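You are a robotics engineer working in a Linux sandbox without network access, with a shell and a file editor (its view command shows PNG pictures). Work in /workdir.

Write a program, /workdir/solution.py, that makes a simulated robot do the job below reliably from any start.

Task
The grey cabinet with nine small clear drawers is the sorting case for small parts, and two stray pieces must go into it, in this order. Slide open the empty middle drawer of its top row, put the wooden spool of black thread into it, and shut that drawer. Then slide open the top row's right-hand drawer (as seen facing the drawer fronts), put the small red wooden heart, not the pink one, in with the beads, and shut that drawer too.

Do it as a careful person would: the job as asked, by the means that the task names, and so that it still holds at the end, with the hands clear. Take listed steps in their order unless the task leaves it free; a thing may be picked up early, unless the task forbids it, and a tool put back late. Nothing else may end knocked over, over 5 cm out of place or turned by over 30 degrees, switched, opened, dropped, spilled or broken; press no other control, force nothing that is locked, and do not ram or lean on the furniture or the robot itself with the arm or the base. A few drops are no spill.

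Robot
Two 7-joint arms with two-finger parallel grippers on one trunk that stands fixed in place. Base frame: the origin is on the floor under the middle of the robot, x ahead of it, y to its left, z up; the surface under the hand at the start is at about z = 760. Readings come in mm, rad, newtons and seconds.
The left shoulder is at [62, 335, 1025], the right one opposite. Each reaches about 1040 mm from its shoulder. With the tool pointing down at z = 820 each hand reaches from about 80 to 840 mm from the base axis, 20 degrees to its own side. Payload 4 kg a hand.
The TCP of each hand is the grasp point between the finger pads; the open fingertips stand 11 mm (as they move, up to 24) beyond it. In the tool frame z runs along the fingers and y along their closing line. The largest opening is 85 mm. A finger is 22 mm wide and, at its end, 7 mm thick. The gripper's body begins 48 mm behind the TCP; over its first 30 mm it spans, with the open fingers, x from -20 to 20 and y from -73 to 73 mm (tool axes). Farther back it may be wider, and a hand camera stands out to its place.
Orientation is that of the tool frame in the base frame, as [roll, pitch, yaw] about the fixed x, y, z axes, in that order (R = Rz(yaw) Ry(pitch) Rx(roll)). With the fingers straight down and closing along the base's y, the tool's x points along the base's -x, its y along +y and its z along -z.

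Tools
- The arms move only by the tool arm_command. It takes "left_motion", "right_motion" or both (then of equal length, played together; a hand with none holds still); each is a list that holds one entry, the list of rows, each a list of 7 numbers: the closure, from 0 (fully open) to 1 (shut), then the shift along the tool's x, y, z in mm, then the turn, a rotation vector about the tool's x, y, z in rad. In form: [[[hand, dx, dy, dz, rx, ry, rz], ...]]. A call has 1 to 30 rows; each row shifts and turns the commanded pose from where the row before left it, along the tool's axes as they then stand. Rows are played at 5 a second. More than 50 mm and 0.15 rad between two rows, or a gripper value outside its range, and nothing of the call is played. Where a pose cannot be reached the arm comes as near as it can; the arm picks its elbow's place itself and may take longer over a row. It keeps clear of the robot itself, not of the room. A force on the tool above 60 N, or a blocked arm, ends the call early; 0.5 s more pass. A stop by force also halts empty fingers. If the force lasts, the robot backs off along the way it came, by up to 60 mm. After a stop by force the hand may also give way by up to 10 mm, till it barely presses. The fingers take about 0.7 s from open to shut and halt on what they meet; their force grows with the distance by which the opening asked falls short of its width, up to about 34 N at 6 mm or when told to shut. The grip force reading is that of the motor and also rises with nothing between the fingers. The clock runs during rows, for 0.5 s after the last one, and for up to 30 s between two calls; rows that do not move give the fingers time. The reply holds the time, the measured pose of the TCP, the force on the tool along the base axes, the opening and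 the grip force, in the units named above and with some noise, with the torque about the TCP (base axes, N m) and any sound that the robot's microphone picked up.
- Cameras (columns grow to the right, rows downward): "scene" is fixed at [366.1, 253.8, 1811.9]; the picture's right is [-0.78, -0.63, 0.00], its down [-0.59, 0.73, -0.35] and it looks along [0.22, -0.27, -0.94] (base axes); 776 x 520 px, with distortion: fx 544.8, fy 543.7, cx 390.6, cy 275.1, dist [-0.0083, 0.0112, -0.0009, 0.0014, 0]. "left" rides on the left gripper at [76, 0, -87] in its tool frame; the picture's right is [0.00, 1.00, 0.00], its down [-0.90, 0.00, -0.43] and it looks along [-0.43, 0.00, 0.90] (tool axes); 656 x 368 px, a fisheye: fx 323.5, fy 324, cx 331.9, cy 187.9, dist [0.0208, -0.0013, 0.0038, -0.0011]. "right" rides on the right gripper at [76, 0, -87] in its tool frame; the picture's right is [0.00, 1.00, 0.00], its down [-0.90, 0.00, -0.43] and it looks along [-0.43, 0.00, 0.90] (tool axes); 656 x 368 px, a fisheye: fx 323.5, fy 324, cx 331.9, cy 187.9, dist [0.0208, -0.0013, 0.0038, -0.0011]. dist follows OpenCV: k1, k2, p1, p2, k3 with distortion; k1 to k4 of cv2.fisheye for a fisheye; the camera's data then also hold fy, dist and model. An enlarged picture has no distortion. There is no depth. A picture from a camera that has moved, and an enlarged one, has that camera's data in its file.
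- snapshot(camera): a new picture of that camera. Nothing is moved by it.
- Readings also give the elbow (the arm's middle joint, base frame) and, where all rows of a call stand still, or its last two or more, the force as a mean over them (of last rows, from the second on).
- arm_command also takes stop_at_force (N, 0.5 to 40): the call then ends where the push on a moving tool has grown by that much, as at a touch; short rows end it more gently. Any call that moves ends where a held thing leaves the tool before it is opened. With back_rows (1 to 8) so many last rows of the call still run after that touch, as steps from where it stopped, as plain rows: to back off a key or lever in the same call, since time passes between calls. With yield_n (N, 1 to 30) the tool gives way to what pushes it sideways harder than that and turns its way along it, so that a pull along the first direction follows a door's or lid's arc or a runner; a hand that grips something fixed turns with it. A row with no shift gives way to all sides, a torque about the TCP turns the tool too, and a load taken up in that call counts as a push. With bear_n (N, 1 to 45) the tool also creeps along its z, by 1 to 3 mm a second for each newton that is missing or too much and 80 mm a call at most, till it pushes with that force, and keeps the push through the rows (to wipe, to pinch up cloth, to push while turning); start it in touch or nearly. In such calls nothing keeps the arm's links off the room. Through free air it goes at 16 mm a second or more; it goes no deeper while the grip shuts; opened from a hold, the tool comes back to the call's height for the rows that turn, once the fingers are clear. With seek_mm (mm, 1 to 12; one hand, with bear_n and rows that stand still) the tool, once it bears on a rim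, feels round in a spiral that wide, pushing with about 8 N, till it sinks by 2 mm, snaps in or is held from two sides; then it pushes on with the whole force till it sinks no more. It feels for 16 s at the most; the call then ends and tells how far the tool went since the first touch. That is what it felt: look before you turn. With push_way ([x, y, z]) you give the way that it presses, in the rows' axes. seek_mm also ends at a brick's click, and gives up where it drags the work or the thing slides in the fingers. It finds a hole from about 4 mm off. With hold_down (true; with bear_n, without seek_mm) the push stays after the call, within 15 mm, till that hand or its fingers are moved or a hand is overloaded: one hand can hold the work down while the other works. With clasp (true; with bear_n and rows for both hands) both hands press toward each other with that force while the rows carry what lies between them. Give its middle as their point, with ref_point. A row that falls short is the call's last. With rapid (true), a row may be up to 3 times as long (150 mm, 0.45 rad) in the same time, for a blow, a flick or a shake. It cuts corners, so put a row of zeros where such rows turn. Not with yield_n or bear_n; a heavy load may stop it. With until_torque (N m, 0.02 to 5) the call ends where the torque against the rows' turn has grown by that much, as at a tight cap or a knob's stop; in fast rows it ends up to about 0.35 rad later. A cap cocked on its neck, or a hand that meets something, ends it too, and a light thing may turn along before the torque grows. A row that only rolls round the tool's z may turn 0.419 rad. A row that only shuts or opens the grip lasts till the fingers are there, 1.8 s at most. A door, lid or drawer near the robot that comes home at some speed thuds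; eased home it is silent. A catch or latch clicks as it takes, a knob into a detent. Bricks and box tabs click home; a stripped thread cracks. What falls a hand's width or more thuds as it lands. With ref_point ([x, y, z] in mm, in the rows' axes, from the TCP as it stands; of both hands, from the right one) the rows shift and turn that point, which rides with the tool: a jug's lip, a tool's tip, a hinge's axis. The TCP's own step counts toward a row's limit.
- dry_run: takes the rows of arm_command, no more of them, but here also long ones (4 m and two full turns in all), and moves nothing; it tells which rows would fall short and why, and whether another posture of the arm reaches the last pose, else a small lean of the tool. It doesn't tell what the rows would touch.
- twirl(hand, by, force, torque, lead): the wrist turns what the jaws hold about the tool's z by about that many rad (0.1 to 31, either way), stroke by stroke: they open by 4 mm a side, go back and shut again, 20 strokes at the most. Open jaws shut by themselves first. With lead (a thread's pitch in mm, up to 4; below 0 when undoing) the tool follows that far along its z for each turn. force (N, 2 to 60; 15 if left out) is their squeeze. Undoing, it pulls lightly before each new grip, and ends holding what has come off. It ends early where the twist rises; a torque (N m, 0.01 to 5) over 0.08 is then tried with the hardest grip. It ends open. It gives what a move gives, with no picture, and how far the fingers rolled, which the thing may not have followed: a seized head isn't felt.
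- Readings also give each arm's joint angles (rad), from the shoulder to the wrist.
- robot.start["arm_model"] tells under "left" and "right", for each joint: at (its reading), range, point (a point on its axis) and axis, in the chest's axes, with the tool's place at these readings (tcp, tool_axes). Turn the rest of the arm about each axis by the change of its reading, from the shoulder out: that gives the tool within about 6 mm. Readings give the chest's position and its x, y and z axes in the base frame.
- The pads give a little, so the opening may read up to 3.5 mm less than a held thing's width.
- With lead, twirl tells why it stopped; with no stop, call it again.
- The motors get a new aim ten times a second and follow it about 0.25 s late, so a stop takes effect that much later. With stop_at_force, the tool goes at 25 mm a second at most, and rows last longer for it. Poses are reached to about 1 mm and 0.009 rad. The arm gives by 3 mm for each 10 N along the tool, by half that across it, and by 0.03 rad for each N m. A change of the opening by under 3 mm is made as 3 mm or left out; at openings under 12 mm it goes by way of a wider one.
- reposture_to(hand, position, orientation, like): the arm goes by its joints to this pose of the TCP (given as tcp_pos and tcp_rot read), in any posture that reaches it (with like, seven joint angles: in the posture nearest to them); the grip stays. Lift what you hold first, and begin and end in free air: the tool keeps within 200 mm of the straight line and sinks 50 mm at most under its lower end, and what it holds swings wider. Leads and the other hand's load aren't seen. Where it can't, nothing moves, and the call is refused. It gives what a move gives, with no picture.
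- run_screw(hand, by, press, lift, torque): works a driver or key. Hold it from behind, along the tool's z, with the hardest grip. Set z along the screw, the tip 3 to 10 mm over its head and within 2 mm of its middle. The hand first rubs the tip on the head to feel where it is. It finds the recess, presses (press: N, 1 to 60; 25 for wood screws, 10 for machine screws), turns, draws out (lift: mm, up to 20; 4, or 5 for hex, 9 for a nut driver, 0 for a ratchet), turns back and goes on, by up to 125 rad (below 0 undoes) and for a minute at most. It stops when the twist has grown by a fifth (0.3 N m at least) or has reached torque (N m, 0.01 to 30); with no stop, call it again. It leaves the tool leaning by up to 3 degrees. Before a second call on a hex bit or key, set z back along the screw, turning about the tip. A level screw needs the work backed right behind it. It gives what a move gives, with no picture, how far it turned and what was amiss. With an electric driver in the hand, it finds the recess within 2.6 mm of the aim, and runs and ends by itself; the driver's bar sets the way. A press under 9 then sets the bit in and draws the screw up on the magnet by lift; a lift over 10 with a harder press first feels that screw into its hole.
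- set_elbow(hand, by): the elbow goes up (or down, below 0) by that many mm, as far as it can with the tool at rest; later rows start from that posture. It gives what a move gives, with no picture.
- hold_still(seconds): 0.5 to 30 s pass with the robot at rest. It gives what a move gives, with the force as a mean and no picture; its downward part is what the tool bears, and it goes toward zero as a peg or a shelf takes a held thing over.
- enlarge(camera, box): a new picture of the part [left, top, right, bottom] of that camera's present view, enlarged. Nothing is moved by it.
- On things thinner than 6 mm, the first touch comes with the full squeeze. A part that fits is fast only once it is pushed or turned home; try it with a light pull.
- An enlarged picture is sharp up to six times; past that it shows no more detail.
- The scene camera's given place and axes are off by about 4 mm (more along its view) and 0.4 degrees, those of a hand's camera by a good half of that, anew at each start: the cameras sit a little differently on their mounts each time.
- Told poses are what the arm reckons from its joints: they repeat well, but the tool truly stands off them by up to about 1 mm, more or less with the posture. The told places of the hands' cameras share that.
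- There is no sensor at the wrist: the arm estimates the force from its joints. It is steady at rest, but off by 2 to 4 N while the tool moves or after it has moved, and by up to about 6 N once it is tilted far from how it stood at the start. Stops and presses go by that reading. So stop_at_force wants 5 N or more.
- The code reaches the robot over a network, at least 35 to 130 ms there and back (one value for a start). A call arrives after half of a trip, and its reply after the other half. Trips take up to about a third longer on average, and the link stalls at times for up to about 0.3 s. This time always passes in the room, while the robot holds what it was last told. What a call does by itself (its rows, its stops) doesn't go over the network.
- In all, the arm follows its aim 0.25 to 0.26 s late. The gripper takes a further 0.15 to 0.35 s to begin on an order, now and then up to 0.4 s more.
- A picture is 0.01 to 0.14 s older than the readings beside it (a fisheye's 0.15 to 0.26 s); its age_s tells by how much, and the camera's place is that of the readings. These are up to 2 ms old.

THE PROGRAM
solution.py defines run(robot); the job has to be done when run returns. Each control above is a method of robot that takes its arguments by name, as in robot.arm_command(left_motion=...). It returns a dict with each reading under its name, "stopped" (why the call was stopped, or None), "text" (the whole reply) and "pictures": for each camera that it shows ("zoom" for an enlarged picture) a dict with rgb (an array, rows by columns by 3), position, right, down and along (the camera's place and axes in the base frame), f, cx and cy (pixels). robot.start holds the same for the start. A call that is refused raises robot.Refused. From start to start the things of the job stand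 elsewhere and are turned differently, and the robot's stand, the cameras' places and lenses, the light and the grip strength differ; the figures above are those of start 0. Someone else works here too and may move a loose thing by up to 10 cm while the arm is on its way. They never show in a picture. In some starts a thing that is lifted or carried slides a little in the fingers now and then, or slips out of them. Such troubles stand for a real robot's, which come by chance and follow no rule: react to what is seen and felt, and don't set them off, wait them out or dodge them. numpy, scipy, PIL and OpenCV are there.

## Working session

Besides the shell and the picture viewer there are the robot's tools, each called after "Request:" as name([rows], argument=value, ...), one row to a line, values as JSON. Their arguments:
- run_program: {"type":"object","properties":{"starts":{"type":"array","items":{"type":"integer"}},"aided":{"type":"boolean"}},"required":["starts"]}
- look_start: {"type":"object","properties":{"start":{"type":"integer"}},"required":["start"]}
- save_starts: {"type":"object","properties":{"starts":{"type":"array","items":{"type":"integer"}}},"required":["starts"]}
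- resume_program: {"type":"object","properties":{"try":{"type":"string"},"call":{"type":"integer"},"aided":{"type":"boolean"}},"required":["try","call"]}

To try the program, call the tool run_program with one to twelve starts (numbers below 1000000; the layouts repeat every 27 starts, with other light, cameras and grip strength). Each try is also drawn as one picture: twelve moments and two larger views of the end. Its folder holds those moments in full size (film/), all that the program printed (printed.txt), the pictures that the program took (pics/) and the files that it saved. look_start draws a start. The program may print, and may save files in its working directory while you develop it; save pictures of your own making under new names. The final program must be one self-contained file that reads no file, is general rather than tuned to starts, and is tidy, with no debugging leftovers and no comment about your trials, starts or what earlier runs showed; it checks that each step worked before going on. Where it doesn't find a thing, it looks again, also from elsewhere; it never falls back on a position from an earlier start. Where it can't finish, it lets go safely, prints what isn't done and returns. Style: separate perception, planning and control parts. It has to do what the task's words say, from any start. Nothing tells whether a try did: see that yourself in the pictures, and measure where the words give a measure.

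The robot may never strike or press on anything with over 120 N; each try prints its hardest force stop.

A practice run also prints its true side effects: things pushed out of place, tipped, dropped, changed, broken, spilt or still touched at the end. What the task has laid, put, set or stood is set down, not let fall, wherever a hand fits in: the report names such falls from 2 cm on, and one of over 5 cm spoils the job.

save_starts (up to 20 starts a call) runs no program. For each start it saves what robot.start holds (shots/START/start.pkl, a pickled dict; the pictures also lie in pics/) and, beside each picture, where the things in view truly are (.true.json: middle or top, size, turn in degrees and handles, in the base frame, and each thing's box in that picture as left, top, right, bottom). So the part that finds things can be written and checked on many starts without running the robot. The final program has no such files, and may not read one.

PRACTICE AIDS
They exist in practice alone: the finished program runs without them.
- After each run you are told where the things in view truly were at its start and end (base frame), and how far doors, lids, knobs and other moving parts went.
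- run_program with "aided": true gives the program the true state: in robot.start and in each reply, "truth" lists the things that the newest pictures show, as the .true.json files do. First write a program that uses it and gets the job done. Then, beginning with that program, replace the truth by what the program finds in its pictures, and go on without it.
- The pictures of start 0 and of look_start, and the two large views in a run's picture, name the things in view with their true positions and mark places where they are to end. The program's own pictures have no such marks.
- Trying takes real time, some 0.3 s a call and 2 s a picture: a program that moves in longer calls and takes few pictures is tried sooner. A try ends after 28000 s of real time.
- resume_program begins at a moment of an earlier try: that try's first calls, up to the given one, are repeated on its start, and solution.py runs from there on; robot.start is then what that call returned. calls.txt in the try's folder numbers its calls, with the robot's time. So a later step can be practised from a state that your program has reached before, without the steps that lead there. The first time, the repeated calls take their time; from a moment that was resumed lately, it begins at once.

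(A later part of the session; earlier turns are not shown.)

```bash
cd /workdir; cat src/31_cabinet.py src/32_pieces.py
```

```text
# ---- The cabinet, by its white labels and tabs ---------------------------------------

def front_pattern():
    """Points on a top drawer's front with +1 where it is white and -1 where it is dark."""
    white = [[0, y, LABEL_Z + z] for y, z in ((-21, 0), (21, 0), (-10, 4), (10, 4))]
    white += [[-0.7 * TAB_DEPTH, y, TAB_Z] for y in (-26, 0, 26)]
    dark = [[0, y, LABEL_Z + 12] for y in (-16, 0, 16)]
    dark += [[0, y, LABEL_Z + 2] for y in (-43, -34, 34, 43)]
    return np.array(white + dark, float), np.array([1.0] * len(white) + [-1.0] * len(dark))


def correlation(values, signs):
    values = values - values.mean(-1, keepdims=True)
    return values @ signs / np.sqrt(((values ** 2).sum(-1) + 25.0 * len(signs)) * len(signs))


def search_cabinet(picture):
    """The rough place of the cabinet: where the pattern of its nine fronts fits best."""
    points, signs = front_pattern()
    points = np.vstack([points + [0, c * COLUMN_PITCH, -r * ROW_PITCH] for c, r in DRAWERS])
    signs = np.tile(signs, len(DRAWERS))
    image = picture.whiteness(1.2)

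    def best(places, yaws):
        places = np.column_stack([places, np.full(len(places), TABLE_Z)])
        fits = np.array([correlation(picture.sample(image, places[:, None] + points @ turn_z(yaw).T),
                                     signs) for yaw in yaws])
        i, j = np.unravel_index(fits.argmax(), fits.shape)
        return places[j, :2], yaws[i]

    place, yaw = best(grid(np.arange(560, 1000, 6), np.arange(-300, 301, 10)),
                      np.radians(np.arange(-32, 33, 4)))
    place, yaw = best(place + grid(np.arange(-12, 13, 2), np.arange(-12, 13, 2)),
                      yaw + np.radians(np.arange(-4, 5)))
    return Cabinet(place[0], place[1], yaw)


def search_slide(picture, cabinet, column):
    """Roughly how far a top drawer is out: where the edges of its label and tab show best."""
    edges = [([0, side * LABEL_WIDTH / 2, LABEL_Z + z], [0, side, 0]) for side in (-1, 1) for z in (-3, 3)]
    edges += [([0, y, LABEL_Z + LABEL_HEIGHT / 2], [0, 0, 0.7]) for y in (-21, 0, 21)]
    edges += [([-x * TAB_DEPTH, side * TAB_WIDTH / 2, TAB_Z], [0, side, 0]) for side in (-1, 1) for x in (0.5, 0.9)]
    edges += [([-TAB_DEPTH, y, TAB_Z - 2], [0, 0, -1]) for y in (-27, 0, 27)]
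    points, outward = np.array(edges, float).transpose(1, 0, 2)
    tries = grid(np.arange(-4.0, TRAVEL + 8), [-1.5, 0.0, 1.5], [0.0])
    local = points + [0, column * COLUMN_PITCH, 0] - tries[:, None]
    image = picture.whiteness(0.6)
    inside, outside = (picture.sample(image, cabinet.pose.to_base(local + step * outward)) for step in (-2, 2))
    return float(tries[np.sqrt(np.maximum(inside - outside, 0)).sum(1).argmax(), 0])


def measure_label(picture, image, cabinet, column, row, reach):
    """The pixel of a label's middle, from its outline near the expected place, or None."""
    step, edge = 0.5, 1.5
    middle, axes = cabinet.label(column, row), cabinet.pose.R
    ny, nz = round(LABEL_WIDTH / 2 / step), round(LABEL_HEIGHT / 2 / step)
    free, e = round(reach / step), round(edge / step)
    ys = np.arange(-ny - free - e, ny + free + e + 1) * step
    zs = np.arange(-nz - free - e, nz + free + e + 1) * step
    points = middle + ys[None, :, None] * axes[:, 1] + zs[:, None, None] * UP
    if not picture.shows(points[::len(zs) - 1, ::len(ys) - 1]).all():
        return None
    patch = picture.sample(image, points)
    rise_z = cv2.blur(patch[2 * e:, e:-e] - patch[:-2 * e, e:-e], (2 * ny + 1, 1))
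    rise_y = cv2.blur(patch[e:-e, 2 * e:] - patch[e:-e, :-2 * e], (1, 2 * nz - 3))
    n = 2 * free + 1
    top, bottom = -rise_z[2 * nz:, ny:ny + n], rise_z[:n, ny:ny + n]
    left, right = -rise_y[nz:nz + n, 2 * ny:], rise_y[nz:nz + n, :n]
    fit = top + 0.5 * bottom + left + right
    i, j = np.unravel_index(fit.argmax(), fit.shape)
    weakest = min(top[i, j], left[i, j], right[i, j])
    if not (0 < i < n - 1 and 0 < j < n - 1) or weakest < 0.08 * patch.max():
        return None

    def peak(before, at, after):
        return 0.5 * (before - after) / min(before - 2 * at + after, -1e-6)

    dz = (i - free + peak(*fit[i - 1:i + 2, j])) * step
    dy = (j - free + peak(*fit[i, j - 1:j + 2])) * step
    return picture.project(middle + dy * axes[:, 1] + dz * UP)


def measure_labels(picture, cabinet, reach, drawers=DRAWERS):
    image = picture.whiteness(0.5)
    found = {drawer: measure_label(picture, image, cabinet, *drawer, reach) for drawer in drawers}
    return {drawer: pixel for drawer, pixel in found.items() if pixel is not None}


def label_errors(picture, cabinet, labels):
    return picture.project([cabinet.label(*d) for d in labels]) - np.array(list(labels.values()))


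def fit_cabinet(picture, cabinet, column):
    """The cabinet near where it was, with the slide of one top drawer; None if not seen well."""
    def build(values):
        return Cabinet(*values[:3], {**cabinet.slides, column: values[3]})

    def refit(guess, labels):
        start, scale = np.array([guess.x, guess.y, guess.yaw, guess.out(column)]), np.array([1, 1, 0.005, 1])
        return build(least_squares(
            lambda v: np.append(label_errors(picture, build(v), labels), 0.01 * (v - start) / scale),
            start, x_scale=scale, loss="soft_l1", f_scale=0.7).x)

    beside = [drawer for drawer in DRAWERS if drawer[0] != column]
    labels = measure_labels(picture, cabinet, 8.0, beside)
    if len(labels) < 4:
        return None
    found = refit(cabinet, labels)
    found = found.with_slide(column, search_slide(picture, found, column))
    drawers = DRAWERS if found.out(column) < 10 else beside + [(column, 0)]
    for reach in (4.0, 2.5):
        labels = measure_labels(picture, found, reach, drawers)
        if len(labels) < 5:
            return None
        found = refit(found, labels)
    errors = np.linalg.norm(label_errors(picture, found, labels), axis=1)
    good = {drawer for drawer, error in zip(labels, errors) if error < 2.0}
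    return found if len(good) >= 5 and (column, 0) in good else None


def calibrate_mount(views):
    """How a hand's camera truly sits, and the cabinet, from views with the wrist turned over.

    `views` holds pairs of a picture's data and the cabinet's rough place in that picture.
    Returns None if the labels are not seen well in all of them.
    """
    spread = np.array([3.0, 3.0, 3.0, 0.005, 0.005, 0.005])
    rough = views[-1][1]
    values = np.append([rough.x, rough.y, rough.yaw], np.zeros(6))
    measured = [(data, measure_labels(Picture(data), cabinet, 8.0)) for data, cabinet in views]

    def misfits(v):
        return [label_errors(Picture(data, v[3:]), Cabinet(*v[:3]), labels) for data, labels in measured]

    def errors(v):
        return np.append(np.vstack(misfits(v)) / 0.3, v[3:] / spread)

    for reach in (4.0, 2.5, 2.5):
        if any(len(labels) < 4 for _, labels in measured):
            return None
        values = least_squares(errors, values, x_scale=np.append([1, 1, 0.005], spread), loss="soft_l1").x
        measured = [(data, measure_labels(Picture(data, values[3:]), Cabinet(*values[:3]), reach))
                    for data, _ in views]
    if any(len(labels) < 5 for _, labels in measured) or np.median(np.abs(np.vstack(misfits(values)))) > 0.6:
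        return None
    return values[3:], Cabinet(*values[:3])

# ---- The pieces, by drawing their models over colour maps ----------------------------

def ramp(values, zero, one):
    return np.clip((values - zero) / (one - zero), 0.0, 1.0)


def hue_saturation_value(picture):
    smooth = cv2.GaussianBlur(picture.rgb.astype(np.float32) / 255, (0, 0), 0.6)
    hue, saturation, value = cv2.split(cv2.cvtColor(smooth, cv2.COLOR_RGB2HSV))
    return (hue + 180) % 360 - 180, saturation, value


def colour_maps(piece, picture):
    """How much each pixel looks like the piece's main colour, and like black thread."""
    hue, saturation, value = hue_saturation_value(picture)
    if piece is HEART:
        red = ramp(hue, -12, -7) * ramp(hue, 26, 14) * ramp(saturation, 0.3, 0.45)
        return red * ramp(value, 0.06, 0.12), np.zeros_like(red)
    around = cv2.GaussianBlur(value, (0, 0), 25)
    black = ramp(value / np.maximum(around, 0.2), 0.75, 0.5) * ramp(saturation * value, 0.13, 0.08)
    wood = (ramp(hue, 8, 16) * ramp(hue, 58, 44) * ramp(saturation, 0.14, 0.24)
            * ramp(saturation, 0.8, 0.68))
    return wood * (1 - black), black


def faces(piece, pose, eye):
    """Outlines of the piece from back to front, each with the index of its colour map."""
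    if piece is HEART:
        return [(0, heart_outline(HEART_THICKNESS / 2))]
    near = 1.0 if pose.to_local(eye)[2] > 0 else -1.0
    end, inner = near * SPOOL_LENGTH / 2, near * (SPOOL_LENGTH / 2 - FLANGE)
    parts = [(0, SPOOL_RADIUS, -end, -inner), (1, THREAD_RADIUS, -inner, inner),
             (0, SPOOL_RADIUS, inner, end), (1, BORE_RADIUS, end, end)]
    return [(colour, np.vstack([circle(r, a), circle(r, b)])) for colour, r, a, b in parts]


def resting_pose(piece, lying, level, x, y, yaw):
    if piece is HEART:
        return Pose(np.array([x, y, level + HEART_THICKNESS / 2]), turn_z(yaw))
    if lying:
        return Pose(np.array([x, y, level + SPOOL_RADIUS]), turn_z(yaw) @ turn([0, np.pi / 2, 0]))
    return Pose(np.array([x, y, level + SPOOL_LENGTH / 2]), np.eye(3))


class Window:
    """The colour maps round a place, at a fixed scale, for drawing a piece's model on."""

    SIZE, MM_PER_PIXEL = 128, 0.8

    def __init__(self, picture, maps, piece, middle):
        self.piece, self.eye = piece, picture.pose.p
        self.depth = np.linalg.norm(middle - self.eye)
        along = (middle - self.eye) / self.depth
        right = np.cross(picture.pose.R[:, 1], along)
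        right /= np.linalg.norm(right)
        self.axes = np.column_stack([right, np.cross(along, right), along])
        steps = (np.arange(self.SIZE) - self.SIZE / 2) * self.MM_PER_PIXEL
        points = middle + steps[None, :, None] * right + steps[:, None, None] * self.axes[:, 1]
        self.main, self.black = (picture.sample(image, points) for image in maps)
        self.blur = max(0.8, 0.6 * self.depth / picture.focal[0] / self.MM_PER_PIXEL)

    def match(self, pose):
        """The overlap, over the union, of the drawn model and the colours in the picture."""
        drawn = np.zeros((self.SIZE, self.SIZE, 2), np.uint8)
        for colour, outline in faces(self.piece, pose, self.eye):
            local = (pose.to_base(outline) - self.eye) @ self.axes
            pixels = local[:, :2] / local[:, 2:] * self.depth / self.MM_PER_PIXEL + self.SIZE / 2
            pixels = np.round(pixels * 16).astype(np.int32)
            polygon = pixels if self.piece is HEART else cv2.convexHull(pixels)
            cv2.fillPoly(drawn, [polygon], (0, 255) if colour else (255, 0), cv2.LINE_8, 4)
        near = cv2.dilate(drawn.max(2), np.ones((13, 13), np.uint8)) / np.float32(255)
        main, black = cv2.split(cv2.GaussianBlur(drawn / np.float32(255), (0, 0), self.blur))
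        shared, union = np.minimum(main, self.main).sum(), np.maximum(main, self.main * near).sum()
        stray = (near * np.maximum(self.black - black, 0)).sum()
        both = (shared + np.minimum(black, self.black).sum()) / (union + black.sum() + 0.2 * stray + 1)
        return float(np.sqrt(both * shared / (union + 1)))


def fit_piece(picture, maps, piece, pixel, level):
    """The best fit of the piece resting on a level and covering a pixel, or None."""
    heights = {False: HEART_THICKNESS} if piece is HEART else {False: SPOOL_LENGTH, True: SPOOL_RADIUS}
    best = None
    for lying, height in heights.items():
        seed = picture.on_level(pixel, level + height)
        if seed is None:
            continue
        window = Window(picture, maps, piece, seed)

        def misfit(values, lying=lying, window=window):
            return -window.match(resting_pose(piece, lying, level, *values))

        if piece is HEART:
            starts = [(seed[0] + 2 * np.sin(a), seed[1] - 2 * np.cos(a), a)
                      for a in np.radians(np.arange(0, 360, 20))]
        elif lying:
            starts = [(seed[0] + d * np.cos(a), seed[1] + d * np.sin(a), a)
                      for a in np.radians(np.arange(0, 180, 20)) for d in (-19, 0, 19)]
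        else:
            lower = [picture.on_level(pixel, level + z) for z in (SPOOL_LENGTH, 20, 2)]
            starts = [(p[0], p[1], 0.0) for p in lower]
        start = np.array(min(starts, key=misfit))
        if -misfit(start) < 0.25:
            continue
        simplex = np.vstack([start, start + np.diag([3.0, 3.0, 0.2])])
        result = minimize(misfit, start, method="Nelder-Mead",
                          options={"initial_simplex": simplex, "maxfev": 90, "xatol": 0.1, "fatol": 0.002})
        if best is None or -result.fun > best.match:
            best = Sighting(piece, resting_pose(piece, lying, level, *result.x), level, -result.fun)
    return best


def blobs(image):
    count, _, stats, centres = cv2.connectedComponentsWithStats((image > 0.5).astype(np.uint8))
    return [(centres[i], stats[i, cv2.CC_STAT_AREA]) for i in range(1, count)]


def hidden_by_cabinet(cabinet, eye, point):
    """Whether the line of sight passes through the cabinet, or through the beads on its way down."""
    x, y, z = cabinet.pose.to_local(point + np.linspace(0, 1, 150)[:, None] * (eye - point)).T
    body = (x > 14) & (x < CABINET_DEPTH) & (np.abs(y) < CABINET_HALF_WIDTH) & (z < CABINET_HEIGHT - 2)
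    beads = ((np.abs(x + cabinet.out(RIGHT) - BEADS_DEPTH / 2) < BEADS_DEPTH / 2) & (z[0] < FLOOR_Z)
             & (np.abs(y - RIGHT * COLUMN_PITCH) < INNER_HALF_WIDTH) & (np.abs(z - FLOOR_Z - 10) < 10))
    return bool(np.any(body | beads))


def supports(cabinet, piece):
    """Levels that the piece may rest on, each with a test of whether it reaches to a point."""
    found = [(TABLE_Z, lambda p: 250 < p[0] < 1100 and abs(p[1]) < 750 and not cabinet.covers(p))]
    if cabinet.out(piece.column) > 30:
        for height in (0.0,) if piece is SPOOL else (0.0, BEAD_HEIGHT):
            found.append((TABLE_Z + FLOOR_Z + height, lambda p: cabinet.in_drawer(piece.column, p)))
    return found


def find_piece(picture, piece, cabinet):
    """All places in a picture that look like the piece, the best match first."""
    maps = colour_maps(piece, picture)
    seeds = [(pixel, area, 180 if piece is HEART else 35) for pixel, area in blobs(maps[0])]
    near_wood = cv2.dilate(maps[0], np.ones((7, 7), np.uint8))
    seeds += [(pixel, area, 300) for pixel, area in blobs(maps[1])
              if area < 40 or near_wood[round(pixel[1]), round(pixel[0])] < 0.5]
    found = []
    for pixel, area, least in seeds:
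        fits = []
        for level, reaches in supports(cabinet, piece):
            point = picture.on_level(pixel, level + (3 if piece is HEART else 20))
            if point is None or not reaches(point) or hidden_by_cabinet(cabinet, picture.pose.p, point):
                continue
            if least < area * (np.linalg.norm(point - picture.pose.p) / picture.focal[0]) ** 2 < 1600:
                fits.append(fit_piece(picture, maps, piece, pixel, level))
        found += sorted(filter(None, fits), key=lambda s: -s.match)[:1]
    distinct = []
    for sighting in sorted(found, key=lambda s: -s.match):
        if all(np.linalg.norm(sighting.pose.p - other.pose.p) > 25 for other in distinct):
            distinct.append(sighting)
    return distinct
```

```bash
cd /workdir; cat src/40_planning.py
```

```text
# ======================================================================================
# Planning
# ======================================================================================

# ---- The hands and what is in their way ----------------------------------------------

SIDES = {"left": 1.0, "right": -1.0}
FULL_OPENING, PAD_HALF_WIDTH = 85.0, 11.0
UPPER_ARM, FOREARM, WRIST_TO_TCP = 421.0, 314.0, 309.5
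CAMERA_PLACE, CAMERA_AXIS = np.array([76.0, 0.0, -87.0]), np.array([-0.43, 0.0, 0.903])


def fingertip(opening):
    """How far the fingertips stand beyond the TCP."""
    return float(np.interp(opening, [0, 30, 50, 67, 85], [24, 23, 20.5, 17.5, 11]))


def box_surface(*ranges):
    points = grid(*(np.linspace(low, high, int((high - low) / 22) + 2) for low, high in ranges))
    return points[np.any((points == points.min(0)) | (points == points.max(0)), 1)]


HAND_BODY = np.vstack([box_surface((-20, 20), (-73, 73), (-100, -66)),     # knuckles
                       box_surface((-54, 45), (-45, 45), (-260, -88)),     # wrist
                       box_surface((62, 98), (-13, 13), (-117, -84)),      # camera
                       box_surface((35, 80), (-45, 45), (-170, -145))])    # camera's base


def hand_shape(opening):
    """Points on the outside of a hand, in the tool frame."""
    back = np.concatenate([np.arange(0.0, 36.0, 9.0), np.arange(36.0, 66.0, 2.0), np.arange(66.0, 91.0, 8.0)])
    stations = [0, 37, 43, 47, 53, 90]
    half_width = np.interp(back, stations, [PAD_HALF_WIDTH, PAD_HALF_WIDTH, 15, 15, 15, 19])
    outside = np.minimum(opening / 2 + np.interp(back, stations, [7, 11, 26, 29.5, 32.5, 51]), 73)
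    fingers = [np.column_stack([x * half_width, y * outside, fingertip(opening) - back])
               for x in (-1, 1) for y in (-1, 1)]
    return np.vstack(fingers + [HAND_BODY])


def outer_boxes(cabinet):
    """The cabinet with its tabs, and its open drawers as solids, in the cabinet's frame."""
    boxes = [[(-TAB_DEPTH, -CABINET_HALF_WIDTH, 0), (CABINET_DEPTH, CABINET_HALF_WIDTH, CABINET_HEIGHT)]]
    for column, slide in cabinet.slides.items():
        y, half = column * COLUMN_PITCH, INNER_HALF_WIDTH + 4
        boxes.append([(-slide - TAB_DEPTH, y - half, FLOOR_Z - 5), (0, y + half, RIM_Z + 2)])
    return np.array(boxes, float)


def inner_boxes(cabinet, column):
    """What lies round the inside of an open top drawer, in the cabinet's frame."""
    y, far = column * COLUMN_PITCH, 400.0
    return np.array([[(-2, -far, 0), (far, far, CABINET_HEIGHT)],
                     [(-far, y + INNER_HALF_WIDTH, 0), (far, far, RIM_Z)],
                     [(-far, -far, 0), (far, y - INNER_HALF_WIDTH, RIM_Z)],
                     [(-far, -far, 0), (2 - cabinet.out(column), far, RIM_Z)]], float)


def clearance(cabinet, boxes, shape, poses):
    """The least distance between a shape at these poses and the boxes."""
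    points = cabinet.pose.to_local(np.vstack([pose.to_base(shape) for pose in poses]))
    gaps = (np.maximum(np.maximum(low - points, points - high), 0.0) for low, high in boxes)
    return float(np.sqrt(min(np.einsum("ij,ij->i", gap, gap).min() for gap in gaps)))


# ---- The arms and their ways ---------------------------------------------------------

# The arms mirror each other, so one set of joint angles serves for both.
SURVEY_JOINTS = np.array([0.5, 0.1, 0.0, 1.8, 0.0, 0.8, 2.6])
HOME_JOINTS = np.array([-0.64, 0.39, -0.65, 1.70, 0.27, 0.96, -0.09])
EASY_JOINTS = np.array([[-2.2, 2.2], [0.08, 1.9], [-1.6, 1.6], [0.15, 2.49],
                        [-2.6, 2.6], [-1.95, 1.95], [-2.9, 2.9]])


def line(start, goal):
    shift, rotation = start.gap(goal)
    count = int(max(np.linalg.norm(shift) / 20, np.linalg.norm(rotation) / 0.12)) + 2
    return [start.toward(goal, share) for share in np.linspace(0, 1, count)]


class Arm:
    """An arm's kinematics, to foresee how its joints move while the tool follows a way."""

    def __init__(self, start, name):
        model = start["arm_model"][name]
        chest = Pose(np.array(start["chest position"], float), np.array(start["chest axes"], float).T)
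        self.side, self.zero = SIDES[name], np.array(model["at"])
        self.points, self.axes = chest.to_base(model["point"]), np.array(model["axis"]) @ chest.R.T
        u, _, vt = np.linalg.svd(chest.R @ np.array(model["tool_axes"]).T)
        self.tool = Pose(chest.to_base(model["tcp"]), u @ vt)
        self.home = Pose(np.array([520.0, self.side * 400, TABLE_Z + 220]), tool_axes(np.radians(10), 0.0))

    def forward(self, joints):
        """The tool's pose and its Jacobian, with lengths in units of the forearm."""
        R, p, axes, points = np.eye(3), np.zeros(3), [], []
        for axis, point, step in zip(self.axes, self.points, turn(self.axes * (joints - self.zero)[:, None])):
            axes.append(R @ axis)
            points.append(R @ point + p)
            R, p = R @ step, R @ (point - step @ point) + p
        tool = Pose(R @ self.tool.p + p, R @ self.tool.R)
        return tool, np.vstack([np.cross(axes, tool.p - points).T / FOREARM, np.transpose(axes)])

    def follow(self, joints, poses):
        """The joints after straight lines through the poses; None if they are not easy to follow."""
        for pose in (pose for start, goal in zip(poses, poses[1:]) for pose in line(start, goal)):
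            before = joints
            for _ in range(2):
                tool, jacobian = self.forward(joints)
                shift, rotation = tool.gap(pose)
                error = np.append(shift / FOREARM, tool.R @ rotation)
                joints = joints + jacobian.T @ np.linalg.solve(jacobian @ jacobian.T + 1e-4 * np.eye(6), error)
            beyond = (joints < EASY_JOINTS[:, 0]) | (joints > EASY_JOINTS[:, 1])
            if beyond.any() or np.abs(joints - before).max() > 0.6:
                return None
        return joints

    def strain(self, pose):
        """A cost for poses where the arm is folded, stretched, or has its upper arm upright."""
        wrist = pose.backed(WRIST_TO_TCP).p - self.points[1]
        span = np.linalg.norm(wrist)
        if not 262 < span < 726:
            return np.inf
        lean = (np.arccos(wrist[2] / span)
                - np.arccos((UPPER_ARM ** 2 + span ** 2 - FOREARM ** 2) / (2 * UPPER_ARM * span)))
        return max(0, 370 - span) / 40 + max(0, span - 670) / 25 + max(0, 0.25 - lean) * 8


def cheapest_first(entries):
    return [item for cost, item in sorted(entries, key=lambda entry: entry[0]) if np.isfinite(cost)]


def clear_routes(arm, cabinet, shape, start, goal):
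    """Ways from start to goal that keep clear of the cabinet, as lists of poses, short ones first."""
    boxes, back = outer_boxes(cabinet), -cabinet.pose.R[:, 0]
    margin = min(20.0, 0.8 * clearance(cabinet, boxes, shape, [start, goal]))

    def detours(pose):
        levels = (pose.p[2], start.p[2], goal.p[2], TABLE_Z + CABINET_HEIGHT + 60)
        rises = {max(0.0, level - pose.p[2]) for level in levels}
        return [pose.moved(distance * back + rise * UP) for distance in (0, 50, 110, 180) for rise in rises]

    def cost(a, b):
        legs = np.linalg.norm(np.diff([start.p, a.p, b.p, goal.p], axis=0), axis=1)
        return legs @ [1.05, 1.0, 1.05] / 60 + (arm.strain(a) + arm.strain(a.toward(b, 0.5)) + arm.strain(b)) / 3

    for route in cheapest_first((cost(a, b), [start, a, b, goal]) for a in detours(start) for b in detours(goal)):
        if all(clearance(cabinet, boxes, shape, line(a, b)) >= margin for a, b in zip(route, route[1:])):
            yield route


def plan_route(arm, joints, cabinet, shape, start, goal, then=()):
    """A clear way that the arm follows with ease, and `then` too, with the joints at its end.

    Without one, both are None.
    """
    for route in islice(clear_routes(arm, cabinet, shape, start, goal), 8):
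        after = arm.follow(joints, route + list(then))
        if after is not None:
            return route, after
    return None, None


def waiting_pose(arm, cabinet, grasp):
    """Where a hand holds its piece low over the table, leaving the drawer to the other hand."""
    place = cabinet.pose.to_base([-190.0, grasp.piece.column * COLUMN_PITCH + arm.side * 300, 0.0])
    return Pose(np.append(place[:2], grasp.pose.p[2] + LIFT), tool_axes(grasp.tilt, 0.0))


# ---- Where to look from --------------------------------------------------------------

def survey_poses(arm):
    """Views over the table, with the camera on the robot's side of the hand."""
    return [Pose(np.array([x, arm.side * y, TABLE_Z + z]), tool_axes(np.radians(-tilt), np.pi))
            for x, y, z, tilt in ((450, 150, 360, 30), (480, 80, 340, 38), (450, 230, 400, 35))]


def view_poses(arm, cabinet, point, distance):
    """Clear poses, with their costs, from which the hand's camera looks straight at a point."""
    boxes, shape = outer_boxes(cabinet), hand_shape(FULL_OPENING)
    for tilt, heading in np.radians(grid([0, 10, 25, 40, 52], np.arange(-90, 91, 30))):
        axes = tool_axes(tilt, heading)
        eye = point - distance * axes @ CAMERA_AXIS
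        pose = Pose(eye - axes @ CAMERA_PLACE, axes)
        cost = arm.strain(pose) + 2 * abs(tilt - 0.7) + 0.5 * abs(heading) - arm.side * point[1] / 100
        in_front = pose.p[0] < cabinet.x + 20 and abs(pose.p[1]) < 520
        if (np.isfinite(cost) and in_front and not hidden_by_cabinet(cabinet, eye, point)
                and clearance(cabinet, boxes, shape, [pose]) > 25):
            yield cost, pose


def search_points(cabinet):
    """Points of the table whose views together cover what the hands can reach."""
    return cabinet.pose.to_base([(-90, 0, 0), (-120, 270, 0), (-120, -270, 0), (-280, 230, 0),
                                 (-280, -230, 0), (-280, 0, 0), (60, 300, 0), (60, -300, 0)])


# ---- Drawers -------------------------------------------------------------------------

OPEN_SLIDE, OPEN_ENOUGH, SHUT_SLIDE, SHUT_ENOUGH = TRAVEL - 4.0, 105.0, -2.0, 1.2


def tab_pose(cabinet, column, back=0.0, up=0.0):
    """The pose that pinches a top drawer's tab by its ends, or one drawn back from it."""
    return Pose(cabinet.at(column, 0, -TAB_DEPTH - 3.6 - back, 0.0, TAB_Z + 1 + up),
                tool_axes(np.radians(58), cabinet.yaw))


def front_views(cabinet, column):
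    """Poses from which the camera sees the cabinet's front, the usual one first."""
    aside = cabinet.pose.R[:, 1] * (50 if column == RIGHT else 25)
    return [tab_pose(cabinet, column, 110, 40), tab_pose(cabinet, column, 110, 70).moved(aside),
            tab_pose(cabinet, column, 125, 15).moved(-aside / 2)]


# ---- Taking a piece and setting it down ----------------------------------------------

LOOK_BACK, LIFT = 70.0, 55.0


@dataclass(frozen=True)
class Grasp:
    hand: str
    piece: Piece
    tilt: float
    heading: float
    pose: Pose
    width: float
    load: np.ndarray  # the piece's hull in the tool frame
    cost: float = 0.0

    @property
    def opening(self):
        return self.width + 20

    @property
    def release(self):
        return self.width + (4.5 if self.piece is HEART else 7.0)

    @property
    def look(self):
        return self.pose.backed(LOOK_BACK)

    @property
    def lifted(self):
        """Drawn back the way the hand came, and high enough to be carried."""
        return self.look.moved(max(0.0, LIFT - LOOK_BACK * np.cos(self.tilt)) * UP)

    @property
    def shape(self):
        return np.vstack([hand_shape(self.width), self.load])


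def make_grasp(hand, sighting, tilt, heading):
    """The fingers' lowest corners keep a gap to the table; their line crosses the piece's middle."""
    gap, crossing = (1.0, 25.0) if sighting.piece is HEART else (3.0, 14.0) if sighting.lying else (14.0, 34.0)
    axes, hull = tool_axes(tilt, heading), sighting.pose.to_base(sighting.piece.hull)
    across = (hull - sighting.pose.p) @ axes[:, 1]
    middle = sighting.pose.p + axes[:, 1] * (across.max() + across.min()) / 2
    tips_height = gap + PAD_HALF_WIDTH * np.sin(tilt)
    tips = np.append(middle[:2], sighting.level + crossing) + axes[:, 2] * (crossing - tips_height) / np.cos(tilt)
    pose = Pose(tips, axes).backed(fingertip(np.ptp(across)))
    return Grasp(hand, sighting.piece, tilt, heading, pose, float(np.ptp(across)), pose.to_local(hull))


def grasp_headings(sighting):
    """Headings that give a steady grip, with their costs."""
    if sighting.piece is HEART:
        yaw = np.arctan2(sighting.pose.R[1, 0], sighting.pose.R[0, 0])
        return [(wrap(yaw + k * np.pi / 4), (1.5, 4.0, 0.0, 4.0)[k % 4]) for k in range(8)]
    if sighting.lying:
        yaw = np.arctan2(sighting.pose.R[1, 2], sighting.pose.R[0, 2])
        return [(wrap(yaw + k * np.pi / 2), (0.0, 4.0)[k % 2]) for k in range(4)]
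    return [(heading, 0.0) for heading in np.radians(np.arange(-120, 121, 15))]


def placement_pose(cabinet, grasp, tilt):
    """The held piece just over the drawer's floor: mid-drawer, or in the free part behind the beads."""
    axes, column = tool_axes(tilt, cabinet.yaw), grasp.piece.column
    spot = cabinet.at(column, 0, cabinet.out(column) * (0.7 if column == RIGHT else 0.55), 0.0, FLOOR_Z + 1)
    middle = axes @ (grasp.load.mean(0) * [1, 0, 1])
    return Pose(spot - np.append(middle[:2], (grasp.shape @ axes[2]).min()), axes)


def over_rim(pose):
    return pose.moved((RIM_Z - FLOOR_Z + 16) * UP)


def plan_placement(arm, cabinet, grasp):
    """Where the hand lets go in the open drawer, with a cost; the pose is None if nothing fits."""
    boxes = inner_boxes(cabinet, grasp.piece.column)
    shape = np.vstack([hand_shape(grasp.release), grasp.load])
    best = (np.inf, None)
    for tilt in np.radians(np.arange(0, 51, 5)):
        lowest = placement_pose(cabinet, grasp, tilt)
        cost = (arm.strain(over_rim(lowest)) + 12 * max(0.0, tilt - 0.62)
                + abs(tilt - grasp.tilt) * (6 if grasp.piece is HEART else 20))
        for rise in np.arange(0.0, 20.0, 1.5):
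            pose = lowest.moved(rise * UP)
            if cost + rise / 4 < best[0] and clearance(cabinet, boxes, shape, [pose]) > 1.0:
                best = (cost + rise / 4, pose)
    return best


def ranked_grasps(arms, cabinet, sighting, bias):
    """Grasps that keep clear of the cabinet, the best first; `bias` adds a cost to each."""
    boxes, piece, grasps = outer_boxes(cabinet), sighting.piece, []
    opened = cabinet.with_slide(piece.column, OPEN_SLIDE)
    tilts = np.radians([0, 10, 20, 30, 42] if piece is HEART else [0, 10, 15, 20, 25, 30, 35, 45, 60])
    for name, arm in arms.items():
        for tilt in tilts:
            placing = {}
            for heading, cost in grasp_headings(sighting):
                grasp = make_grasp(name, sighting, tilt, heading)
                cost += arm.strain(grasp.pose) + arm.strain(grasp.look) + 0.6 * abs(heading) + bias(grasp)
                if not np.isfinite(cost):
                    continue
                room = min(clearance(cabinet, boxes, hand_shape(FULL_OPENING), [grasp.look]),
                           clearance(cabinet, boxes, hand_shape(grasp.opening), line(grasp.look, grasp.pose)))
                if room < 5:
                    continue
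                size = round(grasp.width / 10)
                if size not in placing:
                    placing[size] = plan_placement(arm, opened, grasp)[0]
                cost += placing[size] + max(0.0, 25 - room) / 6 + (0 if name == piece.hand else 3)
                cost += 4 * (tilt > 0) + 14 * tilt if piece is HEART else tilt
                grasps.append(replace(grasp, cost=cost))
    return cheapest_first((grasp.cost, grasp) for grasp in grasps)


def can_carry(arm, joints, cabinet, start, grasp):
    """Whether the arm, from this posture, can take the piece so and bring it into its drawer."""
    _, joints = plan_route(arm, joints, cabinet, hand_shape(FULL_OPENING), start, grasp.look,
                           [grasp.pose, grasp.lifted])
    start = grasp.lifted
    if joints is not None and cabinet.out(grasp.piece.column) < OPEN_ENOUGH:
        waiting = waiting_pose(arm, cabinet, grasp)
        _, joints = plan_route(arm, joints, cabinet, grasp.shape, start, waiting)
        start, cabinet = waiting, cabinet.with_slide(grasp.piece.column, OPEN_SLIDE)
    _, place = plan_placement(arm, cabinet, grasp)
    if joints is None or place is None:
        return False
    return plan_route(arm, joints, cabinet, grasp.shape, start, over_rim(place), [place])[0] is not None
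```

```bash
cd /workdir; cat src/50_control.py
```

```text
# ======================================================================================
# Control
# ======================================================================================

class Hand:
    """One arm with its gripper and its camera."""

    def __init__(self, robot, name):
        self.robot, self.name, self.arm = robot, name, Arm(robot.start, name)
        self.mount = np.zeros(6)
        self.grasp = None    # how it holds a piece, while it does
        self.lost_at = None  # where a piece has just slipped out of it
        self.read(robot.start)
        self.aim, self.opening = self.pose, FULL_OPENING

    @property
    def shape(self):
        return self.grasp.shape if self.grasp else hand_shape(self.opening)

    def read(self, reply):
        self.pose = Pose(np.array(reply[f"{self.name}_tcp_pos"], float),
                         Rotation.from_euler("xyz", reply[f"{self.name}_tcp_rot"]).as_matrix())
        self.joints = np.array(reply[f"{self.name}_joint angles"], float)
        self.width, self.stopped = reply[f"{self.name}_gripper_width"], reply["stopped"]

    def correct_aim(self):
        """In free air: takes out the error that long ways leave between the aim and the true place."""
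        if np.linalg.norm(self.pose.p - self.aim.p) > 1.0:
            self.aim = Pose(self.pose.p, self.aim.R)

    def check_hold(self):
        if self.grasp and self.width < self.grasp.width / 2:
            piece, self.grasp, self.lost_at = self.grasp.piece, None, self.pose.p
            raise Trouble(f"the {piece.name} slipped out of the {self.name} hand")

    def play(self, poses, **options):
        """Runs through the poses, one to a row. False if the arm was stopped or fell short."""
        closure = float(np.clip(1 - self.opening / FULL_OPENING, 0, 1))
        for first in range(0, len(poses), 30):
            part, rows = poses[first:first + 30], []
            for last, pose in zip([self.aim] + part, part):
                shift, rotation = last.gap(pose)
                rows.append([closure, *(last.R.T @ shift).tolist(), *rotation.tolist()])
            self.read(self.robot.arm_command(**{f"{self.name}_motion": [rows]}, **options))
            arrived = not self.stopped and self.pose.near(part[-1], 8.0, 0.05)
            self.aim = part[-1] if arrived else self.pose
            self.check_hold()
            if not arrived:
                return False
        return True

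    def steps(self, goals, stride):
        """Poses along straight lines through the goals, eased at the ends of each."""
        poses, ramp = [], [0.4] if stride > 3 else []
        for start, goal in zip([self.aim, *goals], goals):
            shift, rotation = start.gap(goal)
            rows = max(np.linalg.norm(shift) / stride, np.linalg.norm(rotation) / 0.13)
            if rows > 0.01:
                sizes = np.cumsum(ramp + [1.0] * int(np.ceil(rows)) + ramp)
                poses += [start.toward(goal, share) for share in sizes / sizes[-1]]
        return poses

    def move(self, *goals, stride=35.0):
        if not self.play(self.steps(goals, min(stride, 22.0) if self.grasp else stride)):
            raise Trouble(f"the {self.name} arm did not get through: {self.stopped or 'it fell short'}")

    def feel(self, goal, stride, force=6.0):
        """Moves slowly toward the goal and stops at a touch. True if it got there untouched."""
        return self.play(self.steps([goal], stride), stop_at_force=force)

    def reposture(self, pose, joints):
        try:
            self.read(self.robot.reposture_to(
                hand=self.name, position=pose.p.tolist(), like=joints.tolist(),
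                orientation=Rotation.from_matrix(pose.R).as_euler("xyz").tolist()))
        except self.robot.Refused as refusal:
            raise Trouble(f"the {self.name} arm cannot change its posture: {refusal}") from refusal
        self.aim = pose if self.pose.near(pose, 5.0, 0.03) else self.pose

    def grip(self, opening):
        self.opening = opening
        self.play([self.aim] * 2)

    def release(self, opening):
        self.grasp = None
        self.grip(opening)

    def rest(self):
        self.read(self.robot.hold_still(seconds=0.5))
        self.correct_aim()
        self.check_hold()

    def snapshot(self):
        self.rest()
        return self.robot.snapshot(camera=self.name)["pictures"][self.name]

    def picture(self):
        return Picture(self.snapshot(), self.mount)

    def take(self, grasp):
        """From the grasp's look pose: closes on the piece and lifts it. False if that failed."""
        self.opening = grasp.opening
        self.move(grasp.look, grasp.pose.backed(35), stride=15.0)
        above = grasp.pose.moved(6 * UP) if grasp.piece is HEART else grasp.pose
        if self.feel(above, 5.0) and (grasp.piece is not HEART or self.find_table(grasp)):
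            self.grip(0.0)
            if abs(self.width - grasp.width) < 7:
                self.grasp = replace(grasp, width=self.width)
            else:
                self.grip(grasp.opening)
        self.draw_back(grasp.lifted)
        return self.grasp is not None

    def draw_back(self, pose):
        """Leaves a tight place, and does so even if the piece is lost on the way."""
        try:
            self.move(pose, stride=12.0)
        except Trouble:
            self.move(pose, stride=12.0)
            raise

    def find_table(self, grasp):
        """Touches the table, then rises by as much as the fingertips sink in closing, and a little."""
        sinking = (fingertip(grasp.width) - fingertip(grasp.opening)) * np.cos(grasp.tilt)
        self.feel(grasp.pose.moved(-10 * UP), 1.0, force=5.0)
        height = self.pose.p[2] + sinking + 0.9 - grasp.pose.p[2]
        if not self.stopped or height > 3.0:
            return False
        self.aim = self.pose
        self.move(grasp.pose.moved(height * UP), stride=3.0)
        return True

    def set_down(self, pose):
        """Lowers the held piece to the pose, or till it touches, and lets go. False if it stuck high."""
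        start, opening = self.aim, self.grasp.release
        try:
            if self.feel(pose.moved(16 * UP), 5.0):
                self.feel(pose, 1.5, force=5.0)
            if self.pose.p[2] < pose.p[2] + BEAD_HEIGHT + 6:
                self.release(opening)
        finally:
            self.draw_back(Pose(np.append(self.aim.p[:2], start.p[2]), self.aim.R))
        return self.grasp is None

    def pull_tab(self, pinch, shift):
        """Pinches a drawer's tab, moves it by the shift and lets go. Returns the shift that it made."""
        away = 30 * np.cross(pinch.R[:, 1], UP) + 5 * UP
        self.opening = FULL_OPENING
        self.move(pinch.moved(away))
        made = np.zeros(3)
        if self.feel(pinch, 5.0):
            self.grip(0.0)
            if abs(self.width - TAB_WIDTH) < 6:
                length = np.linalg.norm(shift)
                if self.play(self.steps([pinch.moved(shift * max(0.0, 1 - 8 / length))], 7.0)):
                    self.play(self.steps([pinch.moved(shift)], 2.0))
                made = self.pose.p - pinch.p
            self.grip(FULL_OPENING)
        self.move(self.aim.moved(away), stride=15.0)
        return made
```

```bash
cd /workdir; cat src/60_job.py; cat dev/log.py dev/build.sh
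```

```text
# ======================================================================================
# The job
# ======================================================================================

class Job:
    def __init__(self, robot):
        self.robot = robot
        self.hands = {name: Hand(robot, name) for name in SIDES}
        self.cabinet = None
        self.pictures = []     # not yet searched for every piece; they give hints only
        self.last_seen = {}    # piece -> where it was last seen or held
        self.failed = []       # grasps that did not work
        self.released = set()  # pieces that were set down inside their drawer

    def other(self, hand):
        return self.hands["right" if hand.name == "left" else "left"]

    # ---- Getting about ---------------------------------------------------------------

    def go_home(self, hand):
        """Brings an empty hand to its place at the side, in the posture that ways start from."""
        arm = hand.arm
        if not hand.aim.near(arm.home, 5.0, 0.05):
            route, _ = plan_route(arm, hand.joints, self.cabinet, hand.shape, hand.aim, arm.home)
            route = route or next(clear_routes(arm, self.cabinet, hand.shape, hand.aim, arm.home), None)
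            if route is None:
                raise Trouble(f"the {hand.name} hand has no clear way back")
            hand.opening = FULL_OPENING
            hand.play(hand.steps(route, 35.0))
        if not hand.aim.near(arm.home, 5.0, 0.05) or np.abs(hand.joints - HOME_JOINTS).max() > 0.35:
            if hand.pose.p[2] < TABLE_Z + 150 or hand.pose.p[0] > self.cabinet.x - 150:
                hand.move(hand.aim.moved([-60.0, 0.0, max(0.0, arm.home.p[2] + 60 - hand.pose.p[2])]))
            hand.reposture(arm.home, HOME_JOINTS)

    def travel(self, hand, goal, then=()):
        """Moves a hand through free air, with the other one out of its way."""
        if not self.other(hand).grasp:
            self.go_home(self.other(hand))
        route, _ = plan_route(hand.arm, hand.joints, self.cabinet, hand.shape, hand.aim, goal, then)
        if route is None and not hand.grasp:
            self.go_home(hand)
            route, _ = plan_route(hand.arm, hand.joints, self.cabinet, hand.shape, hand.aim, goal, then)
        if route is None:
            raise Trouble(f"the {hand.name} hand has no way to {goal.p.round()}")
        hand.move(*route)
        hand.correct_aim()

    # ---- The cabinet -----------------------------------------------------------------

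    def overview(self, hand, pose):
        """A picture with the wrist turned over, and the cabinet in it; None if it isn't there."""
        hand.reposture(pose, SURVEY_JOINTS)
        data = hand.snapshot()
        hand.reposture(hand.arm.home, HOME_JOINTS)
        rough = search_cabinet(Picture(data))
        return (data, rough) if len(measure_labels(Picture(data), rough, 8.0)) >= 5 else None

    def calibrate(self, hand, overview):
        """Adds a view from the front, and finds from both how the hand's camera sits."""
        self.cabinet = self.cabinet or overview[1]
        for view in front_views(self.cabinet, MIDDLE):
            self.travel(hand, view)
            data = hand.snapshot()
            result = calibrate_mount([overview, (data, search_cabinet(Picture(data)))])
            if result:
                hand.mount, self.cabinet = result
                self.pictures += [Picture(overview[0], hand.mount), Picture(data, hand.mount)]
                break
        self.go_home(hand)
        return result is not None

    def survey(self):
        """Finds the cabinet, and with it how each hand's camera sits."""
        waiting = list(self.hands.values())
        for poses in zip(*(survey_poses(hand.arm) for hand in self.hands.values())):
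            views = [(hand, self.overview(hand, pose))
                     for hand, pose in zip(self.hands.values(), poses) if hand in waiting]
            waiting = [hand for hand, view in views if not (view and self.calibrate(hand, view))]
            if not waiting:
                return
        raise Trouble("the cabinet is not seen by both hands")

    def look_at_drawer(self, hand, column):
        """Measures where the cabinet stands and how far the drawer is out."""
        for view in front_views(self.cabinet, column):
            self.travel(hand, view, [tab_pose(self.cabinet, column)])
            picture = hand.picture()
            found = (fit_cabinet(picture, self.cabinet, column)
                     or fit_cabinet(picture, replace(search_cabinet(picture), slides=self.cabinet.slides), column))
            if found:
                self.cabinet = found
                return picture
        raise Trouble("the drawer fronts are not seen")

    def slide(self, hand, column, opened):
        """Opens or shuts a top drawer, and sees that it is so."""
        for stroke in range(5):
            self.look_at_drawer(hand, column)
            out, inward = self.cabinet.out(column), self.cabinet.pose.R[:, 0]
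            if out >= OPEN_ENOUGH if opened else out <= SHUT_ENOUGH:
                return
            if stroke < 4:
                shift = (out - (OPEN_SLIDE if opened else SHUT_SLIDE)) * inward
                made = hand.pull_tab(tab_pose(self.cabinet, column), shift)
                self.cabinet = self.cabinet.with_slide(column, max(0.0, out - made @ inward))
        raise Trouble(f"the drawer does not {'open' if opened else 'shut'}")

    # ---- Finding a piece -------------------------------------------------------------

    def look_at(self, point, distance):
        """A picture of a place by the hand that sees it best; None if neither can."""
        views = cheapest_first((cost, (hand, pose)) for hand in self.hands.values()
                               for cost, pose in view_poses(hand.arm, self.cabinet, point, distance))
        for hand, pose in views[:6]:
            if plan_route(hand.arm, HOME_JOINTS, self.cabinet, hand_shape(FULL_OPENING), hand.arm.home, pose)[0]:
                self.travel(hand, pose)
                return hand.picture()
        return None

    def hints(self, piece, pictures):
        """Places that look like the piece, those that most pictures agree on first."""
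        found = [s for picture in pictures if picture
                 for s in find_piece(picture, piece, self.cabinet) if s.match > 0.5]
        votes = [sum(other.match - 0.4 for other in found if np.linalg.norm(other.pose.p - s.pose.p) < 25) + s.match
                 for s in found]
        return [s.pose.p for s in cheapest_first(zip(np.negative(votes), found))]

    def places_to_inspect(self, piece):
        """Ever wider guesses at where the piece is; each look is only taken when its turn comes."""
        for hand in self.hands.values():
            if hand.lost_at is not None:
                self.last_seen[piece], hand.lost_at = np.append(hand.lost_at[:2], TABLE_Z + 10), None
        if piece in self.last_seen:
            yield self.last_seen[piece]
            if self.cabinet.out(piece.column) > 30:
                yield self.cabinet.at(piece.column, 0, self.cabinet.out(piece.column) / 2, 0.0, FLOOR_Z + 10)
        else:
            yield from self.hints(piece, self.pictures)[:3]
        for hand in self.hands.values():
            self.go_home(hand)
        scene = Picture(self.robot.snapshot(camera="scene")["pictures"]["scene"])
        yield from self.hints(piece, [scene] + [hand.picture() for hand in self.hands.values()])[:4]
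        for point in search_points(self.cabinet):
            yield from self.hints(piece, [self.look_at(point, 380.0)])[:2]

    def sight(self, piece, picture):
        """The piece, if a picture shows it beyond doubt and from close by."""
        for sighting in find_piece(picture, piece, self.cabinet):
            if sighting.sure and np.linalg.norm(sighting.pose.p - picture.pose.p) < 430:
                self.last_seen[piece] = sighting.pose.p
                return sighting
        return None

    def find(self, piece):
        inspected = []
        for point in self.places_to_inspect(piece):
            if sum(np.linalg.norm(point - other) < 30 for other in inspected) < 2:
                picture = self.look_at(point, 230.0 if point[2] > TABLE_Z + FLOOR_Z else 300.0)
                sighting = picture and self.sight(piece, picture)
                if sighting:
                    return sighting
                inspected.append(point)
        return None

    # ---- Moving a piece --------------------------------------------------------------

    def choose_grasp(self, sighting, cabinet, current=None):
        """The best grasp that can be carried through; it keeps to the current one where it can."""
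        def bias(grasp):
            cost = 8.0 * sum(grasp.pose.near(other.pose, 20.0, 0.5) for other in self.failed)
            return cost + (2.0 if current and not grasp.pose.near(current.pose, 200.0, 0.08) else 0.0)

        arms = {name: hand.arm for name, hand in self.hands.items()}
        for grasp in ranked_grasps(arms, cabinet, sighting, bias)[:12]:
            arm = arms[grasp.hand]
            if can_carry(arm, HOME_JOINTS, cabinet, arm.home, grasp):
                return grasp
        return None

    def pick(self, grasp):
        """Takes the piece, after a look from just above it has shown it where the grasp expects it."""
        for _ in range(4):
            hand = self.hands[grasp.hand]
            hand.opening = FULL_OPENING
            if not can_carry(hand.arm, hand.joints, self.cabinet, hand.aim, grasp):
                self.go_home(hand)
            self.travel(hand, grasp.look, [grasp.pose])
            sighting = self.sight(grasp.piece, hand.picture())
            aimed, grasp = grasp, sighting and self.choose_grasp(sighting, self.cabinet, grasp)
            if grasp is None:
                raise Trouble(f"the {aimed.piece.name} is no longer where it can be taken")
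            if grasp.hand == aimed.hand and grasp.pose.near(aimed.pose, 12.0, 0.2):
                if hand.take(grasp):
                    return hand
                self.failed.append(grasp)
                break
        raise Trouble(f"the fingers missed the {grasp.piece.name}")

    def put(self, hand):
        """Sets the held piece down in its open drawer. True if it is then seen there."""
        hand.rest()
        piece = hand.grasp.piece
        _, place = plan_placement(hand.arm, self.cabinet, hand.grasp)
        if place is None:
            raise Trouble(f"the hand does not fit into the drawer with the {piece.name}")
        self.travel(hand, over_rim(place), [place])
        if not hand.set_down(place):
            raise Trouble(f"the {piece.name} met something on its way into the drawer")
        self.released.add(piece)
        self.last_seen[piece] = place.p
        hand.grip(FULL_OPENING)
        sighting = self.sight(piece, hand.picture())
        return bool(sighting and sighting.stowed)

    def put_back(self, hand):
        """Sets a held piece down on the table."""
        grasp, waiting = hand.grasp, waiting_pose(hand.arm, self.cabinet, hand.grasp)
        self.travel(hand, waiting)
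        hand.set_down(waiting.moved(-LIFT * UP))
        self.last_seen[grasp.piece] = np.append(waiting.p[:2], TABLE_Z + 10)

    def bring(self, sighting):
        """Opens the drawer and puts the piece in; one that the drawer would cover is taken first."""
        piece = sighting.piece
        opener = self.hands[piece.hand]
        late, early = (self.choose_grasp(sighting, self.cabinet.with_slide(piece.column, slide))
                       for slide in (OPEN_SLIDE, 0.0))
        if late and (early is None or late.cost < early.cost + 2):
            if self.cabinet.out(piece.column) < OPEN_ENOUGH:
                self.slide(opener, piece.column, opened=True)
            return self.put(self.pick(late))
        if early is None:
            raise Trouble(f"the {piece.name} lies where no hand can take it")
        if self.cabinet.out(piece.column) > SHUT_ENOUGH:
            self.slide(opener, piece.column, opened=False)
        hand = self.pick(early)
        self.travel(hand, waiting_pose(hand.arm, self.cabinet, hand.grasp))
        self.slide(self.other(hand), piece.column, opened=True)
        return self.put(hand)

    def stow(self, piece):
        """Finds the piece and, unless it is in its drawer already, brings it there."""
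        sighting = self.find(piece)
        if sighting is None:
            if piece not in self.released:
                raise Hopeless(f"the {piece.name} is nowhere to be seen")
            print(f"The {piece.name} was set down in its drawer, but is not seen there.")
        elif not sighting.stowed:
            self.released.discard(piece)
            if not self.bring(sighting):
                raise Trouble(f"the {piece.name} is not seen in its drawer")

    def shut(self, piece):
        self.slide(self.hands[piece.hand], piece.column, opened=False)

    # ---- Keeping at it ---------------------------------------------------------------

    def free_hands(self):
        for hand in self.hands.values():
            if hand.grasp:
                self.put_back(hand)
            if hand.opening < FULL_OPENING:
                hand.grip(FULL_OPENING)

    def persist(self, step, tries=8):
        for _ in range(tries):
            try:
                self.free_hands()
                return step()
            except Trouble as trouble:
                print(f"Trouble: {trouble}.")
        raise Hopeless("a step went wrong time and again")

    def withdraw(self):
        if self.cabinet:
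            for hand in self.hands.values():
                self.go_home(hand)


def run(robot):
    job = Job(robot)
    steps = [("find the cabinet", job.survey),
             ("put the spool into the top middle drawer", lambda: job.stow(SPOOL)),
             ("shut the top middle drawer", lambda: job.shut(SPOOL)),
             ("put the red heart into the top right drawer", lambda: job.stow(HEART)),
             ("shut the top right drawer", lambda: job.shut(HEART))]
    try:
        while steps:
            job.persist(steps[0][1])
            steps.pop(0)
        print("Done: both pieces are in their drawers, and the drawers are shut.")
    except (Hopeless, robot.Refused) as reason:
        print(f"Stopped: {reason}. Not done: {'; '.join(name for name, _ in steps)}.")
    try:
        job.persist(job.withdraw, tries=3)
    except (Hopeless, robot.Refused) as reason:
        print(f"The hands are not withdrawn: {reason}.")


# ---- dev only ----
_log=open('log.txt','w',buffering=1); _clock=[0.0]; _npic=[0]
def LOG(*a): _log.write(f'{_clock[0]:6.1f} '+' '.join(str(x) for x in a)+'\n')
def _f(x):
    if isinstance(x,Hand): return x.name
    if isinstance(x,Piece): return x.name
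    if isinstance(x,Pose): return f"P({np.round(x.p,1).tolist()} t{np.degrees(np.arccos(np.clip(-x.R[2,2],-1,1))):.0f} h{np.degrees(np.arctan2(x.R[0,1],-x.R[1,1])):.0f})"
    if isinstance(x,Sighting): return f"S({x.piece.name} {np.round(x.pose.p,1).tolist()} {'lying ' if x.lying else ''}m{x.match:.2f})"
    if isinstance(x,Grasp): return f"G({x.hand} {_f(x.pose)} w{x.width:.1f} c{x.cost:.1f})"
    if isinstance(x,Cabinet): return f"C({x.x:.1f} {x.y:.1f} {np.degrees(x.yaw):.2f} { {k:round(float(v),1) for k,v in x.slides.items()} })"
    if isinstance(x,np.ndarray): return str(np.round(x,1).tolist())
    if isinstance(x,(Picture,dict)): return f'pic{_npic[0]}'
    if isinstance(x,(list,tuple)): return '['+' '.join(_f(v) for v in x)+']'
    if isinstance(x,float): return f'{x:.1f}'
    return str(x)
def _trace(cls,name,after=None):
    fn=getattr(cls,name)
    def w(self,*a,**k):
        try: r=fn(self,*a,**k)
        except Trouble as e: LOG('  !',name,e); raise
        LOG(name,getattr(self,'name',''),_f(a),_f(list(k.values())) if k else '','->',_f(r),after(self) if after else ''); return r
    setattr(cls,name,w)
for _n in ('overview','calibrate','look_at_drawer'): _trace(Job,_n,lambda s:_f(s.cabinet))
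for _n in ('sight','look_at','hints','choose_grasp','put','put_back'): _trace(Job,_n)
for _n in ('take','set_down','pull_tab','reposture','find_table','feel','grip'): _trace(Hand,_n,lambda s:f'at {_f(s.pose.p)} w{s.width}')
class _Proxy:
    def __init__(s,r): s.r=r; s.start=r.start; s.Refused=r.Refused
    def __getattr__(s,n):
        def call(**k):
            rep=getattr(s.r,n)(**k)
            if 'clock' in rep: _clock[0]=rep['clock']
            if n=='snapshot':
                _npic[0]+=1
                import pickle; pickle.dump(rep['pictures'][k['camera']],open(f'p{_npic[0]}.pkl','wb'))
            if n=='arm_command':
                h='left' if 'left_motion' in k else 'right'
                extra=[l for l in rep['text'].split('\n') if 'sound' in l or 'heard' in l]
                if rep['stopped'] or extra: LOG('  STOP',h,rep['stopped'],extra,rep[h+'_tcp_pos'],'F',rep[h+'_wrist_force'],'w',rep[h+'_gripper_width'])
                if VERBOSE: LOG('    cmd',h,len(k[h+'_motion'][0]),rep[h+'_tcp_pos'],'F',rep[h+'_wrist_force'],'w',rep[h+'_gripper_width'],rep[h+'_joint angles'])
            return rep
        return call
VERBOSE=True
_run=run
def run(robot): _run(_Proxy(robot))
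#!/bin/sh
cd /workdir; cat src/*.py "$@" > solution.py; python3 -c "import ast;ast.parse(open('solution.py').read())"; wc -l solution.py
```

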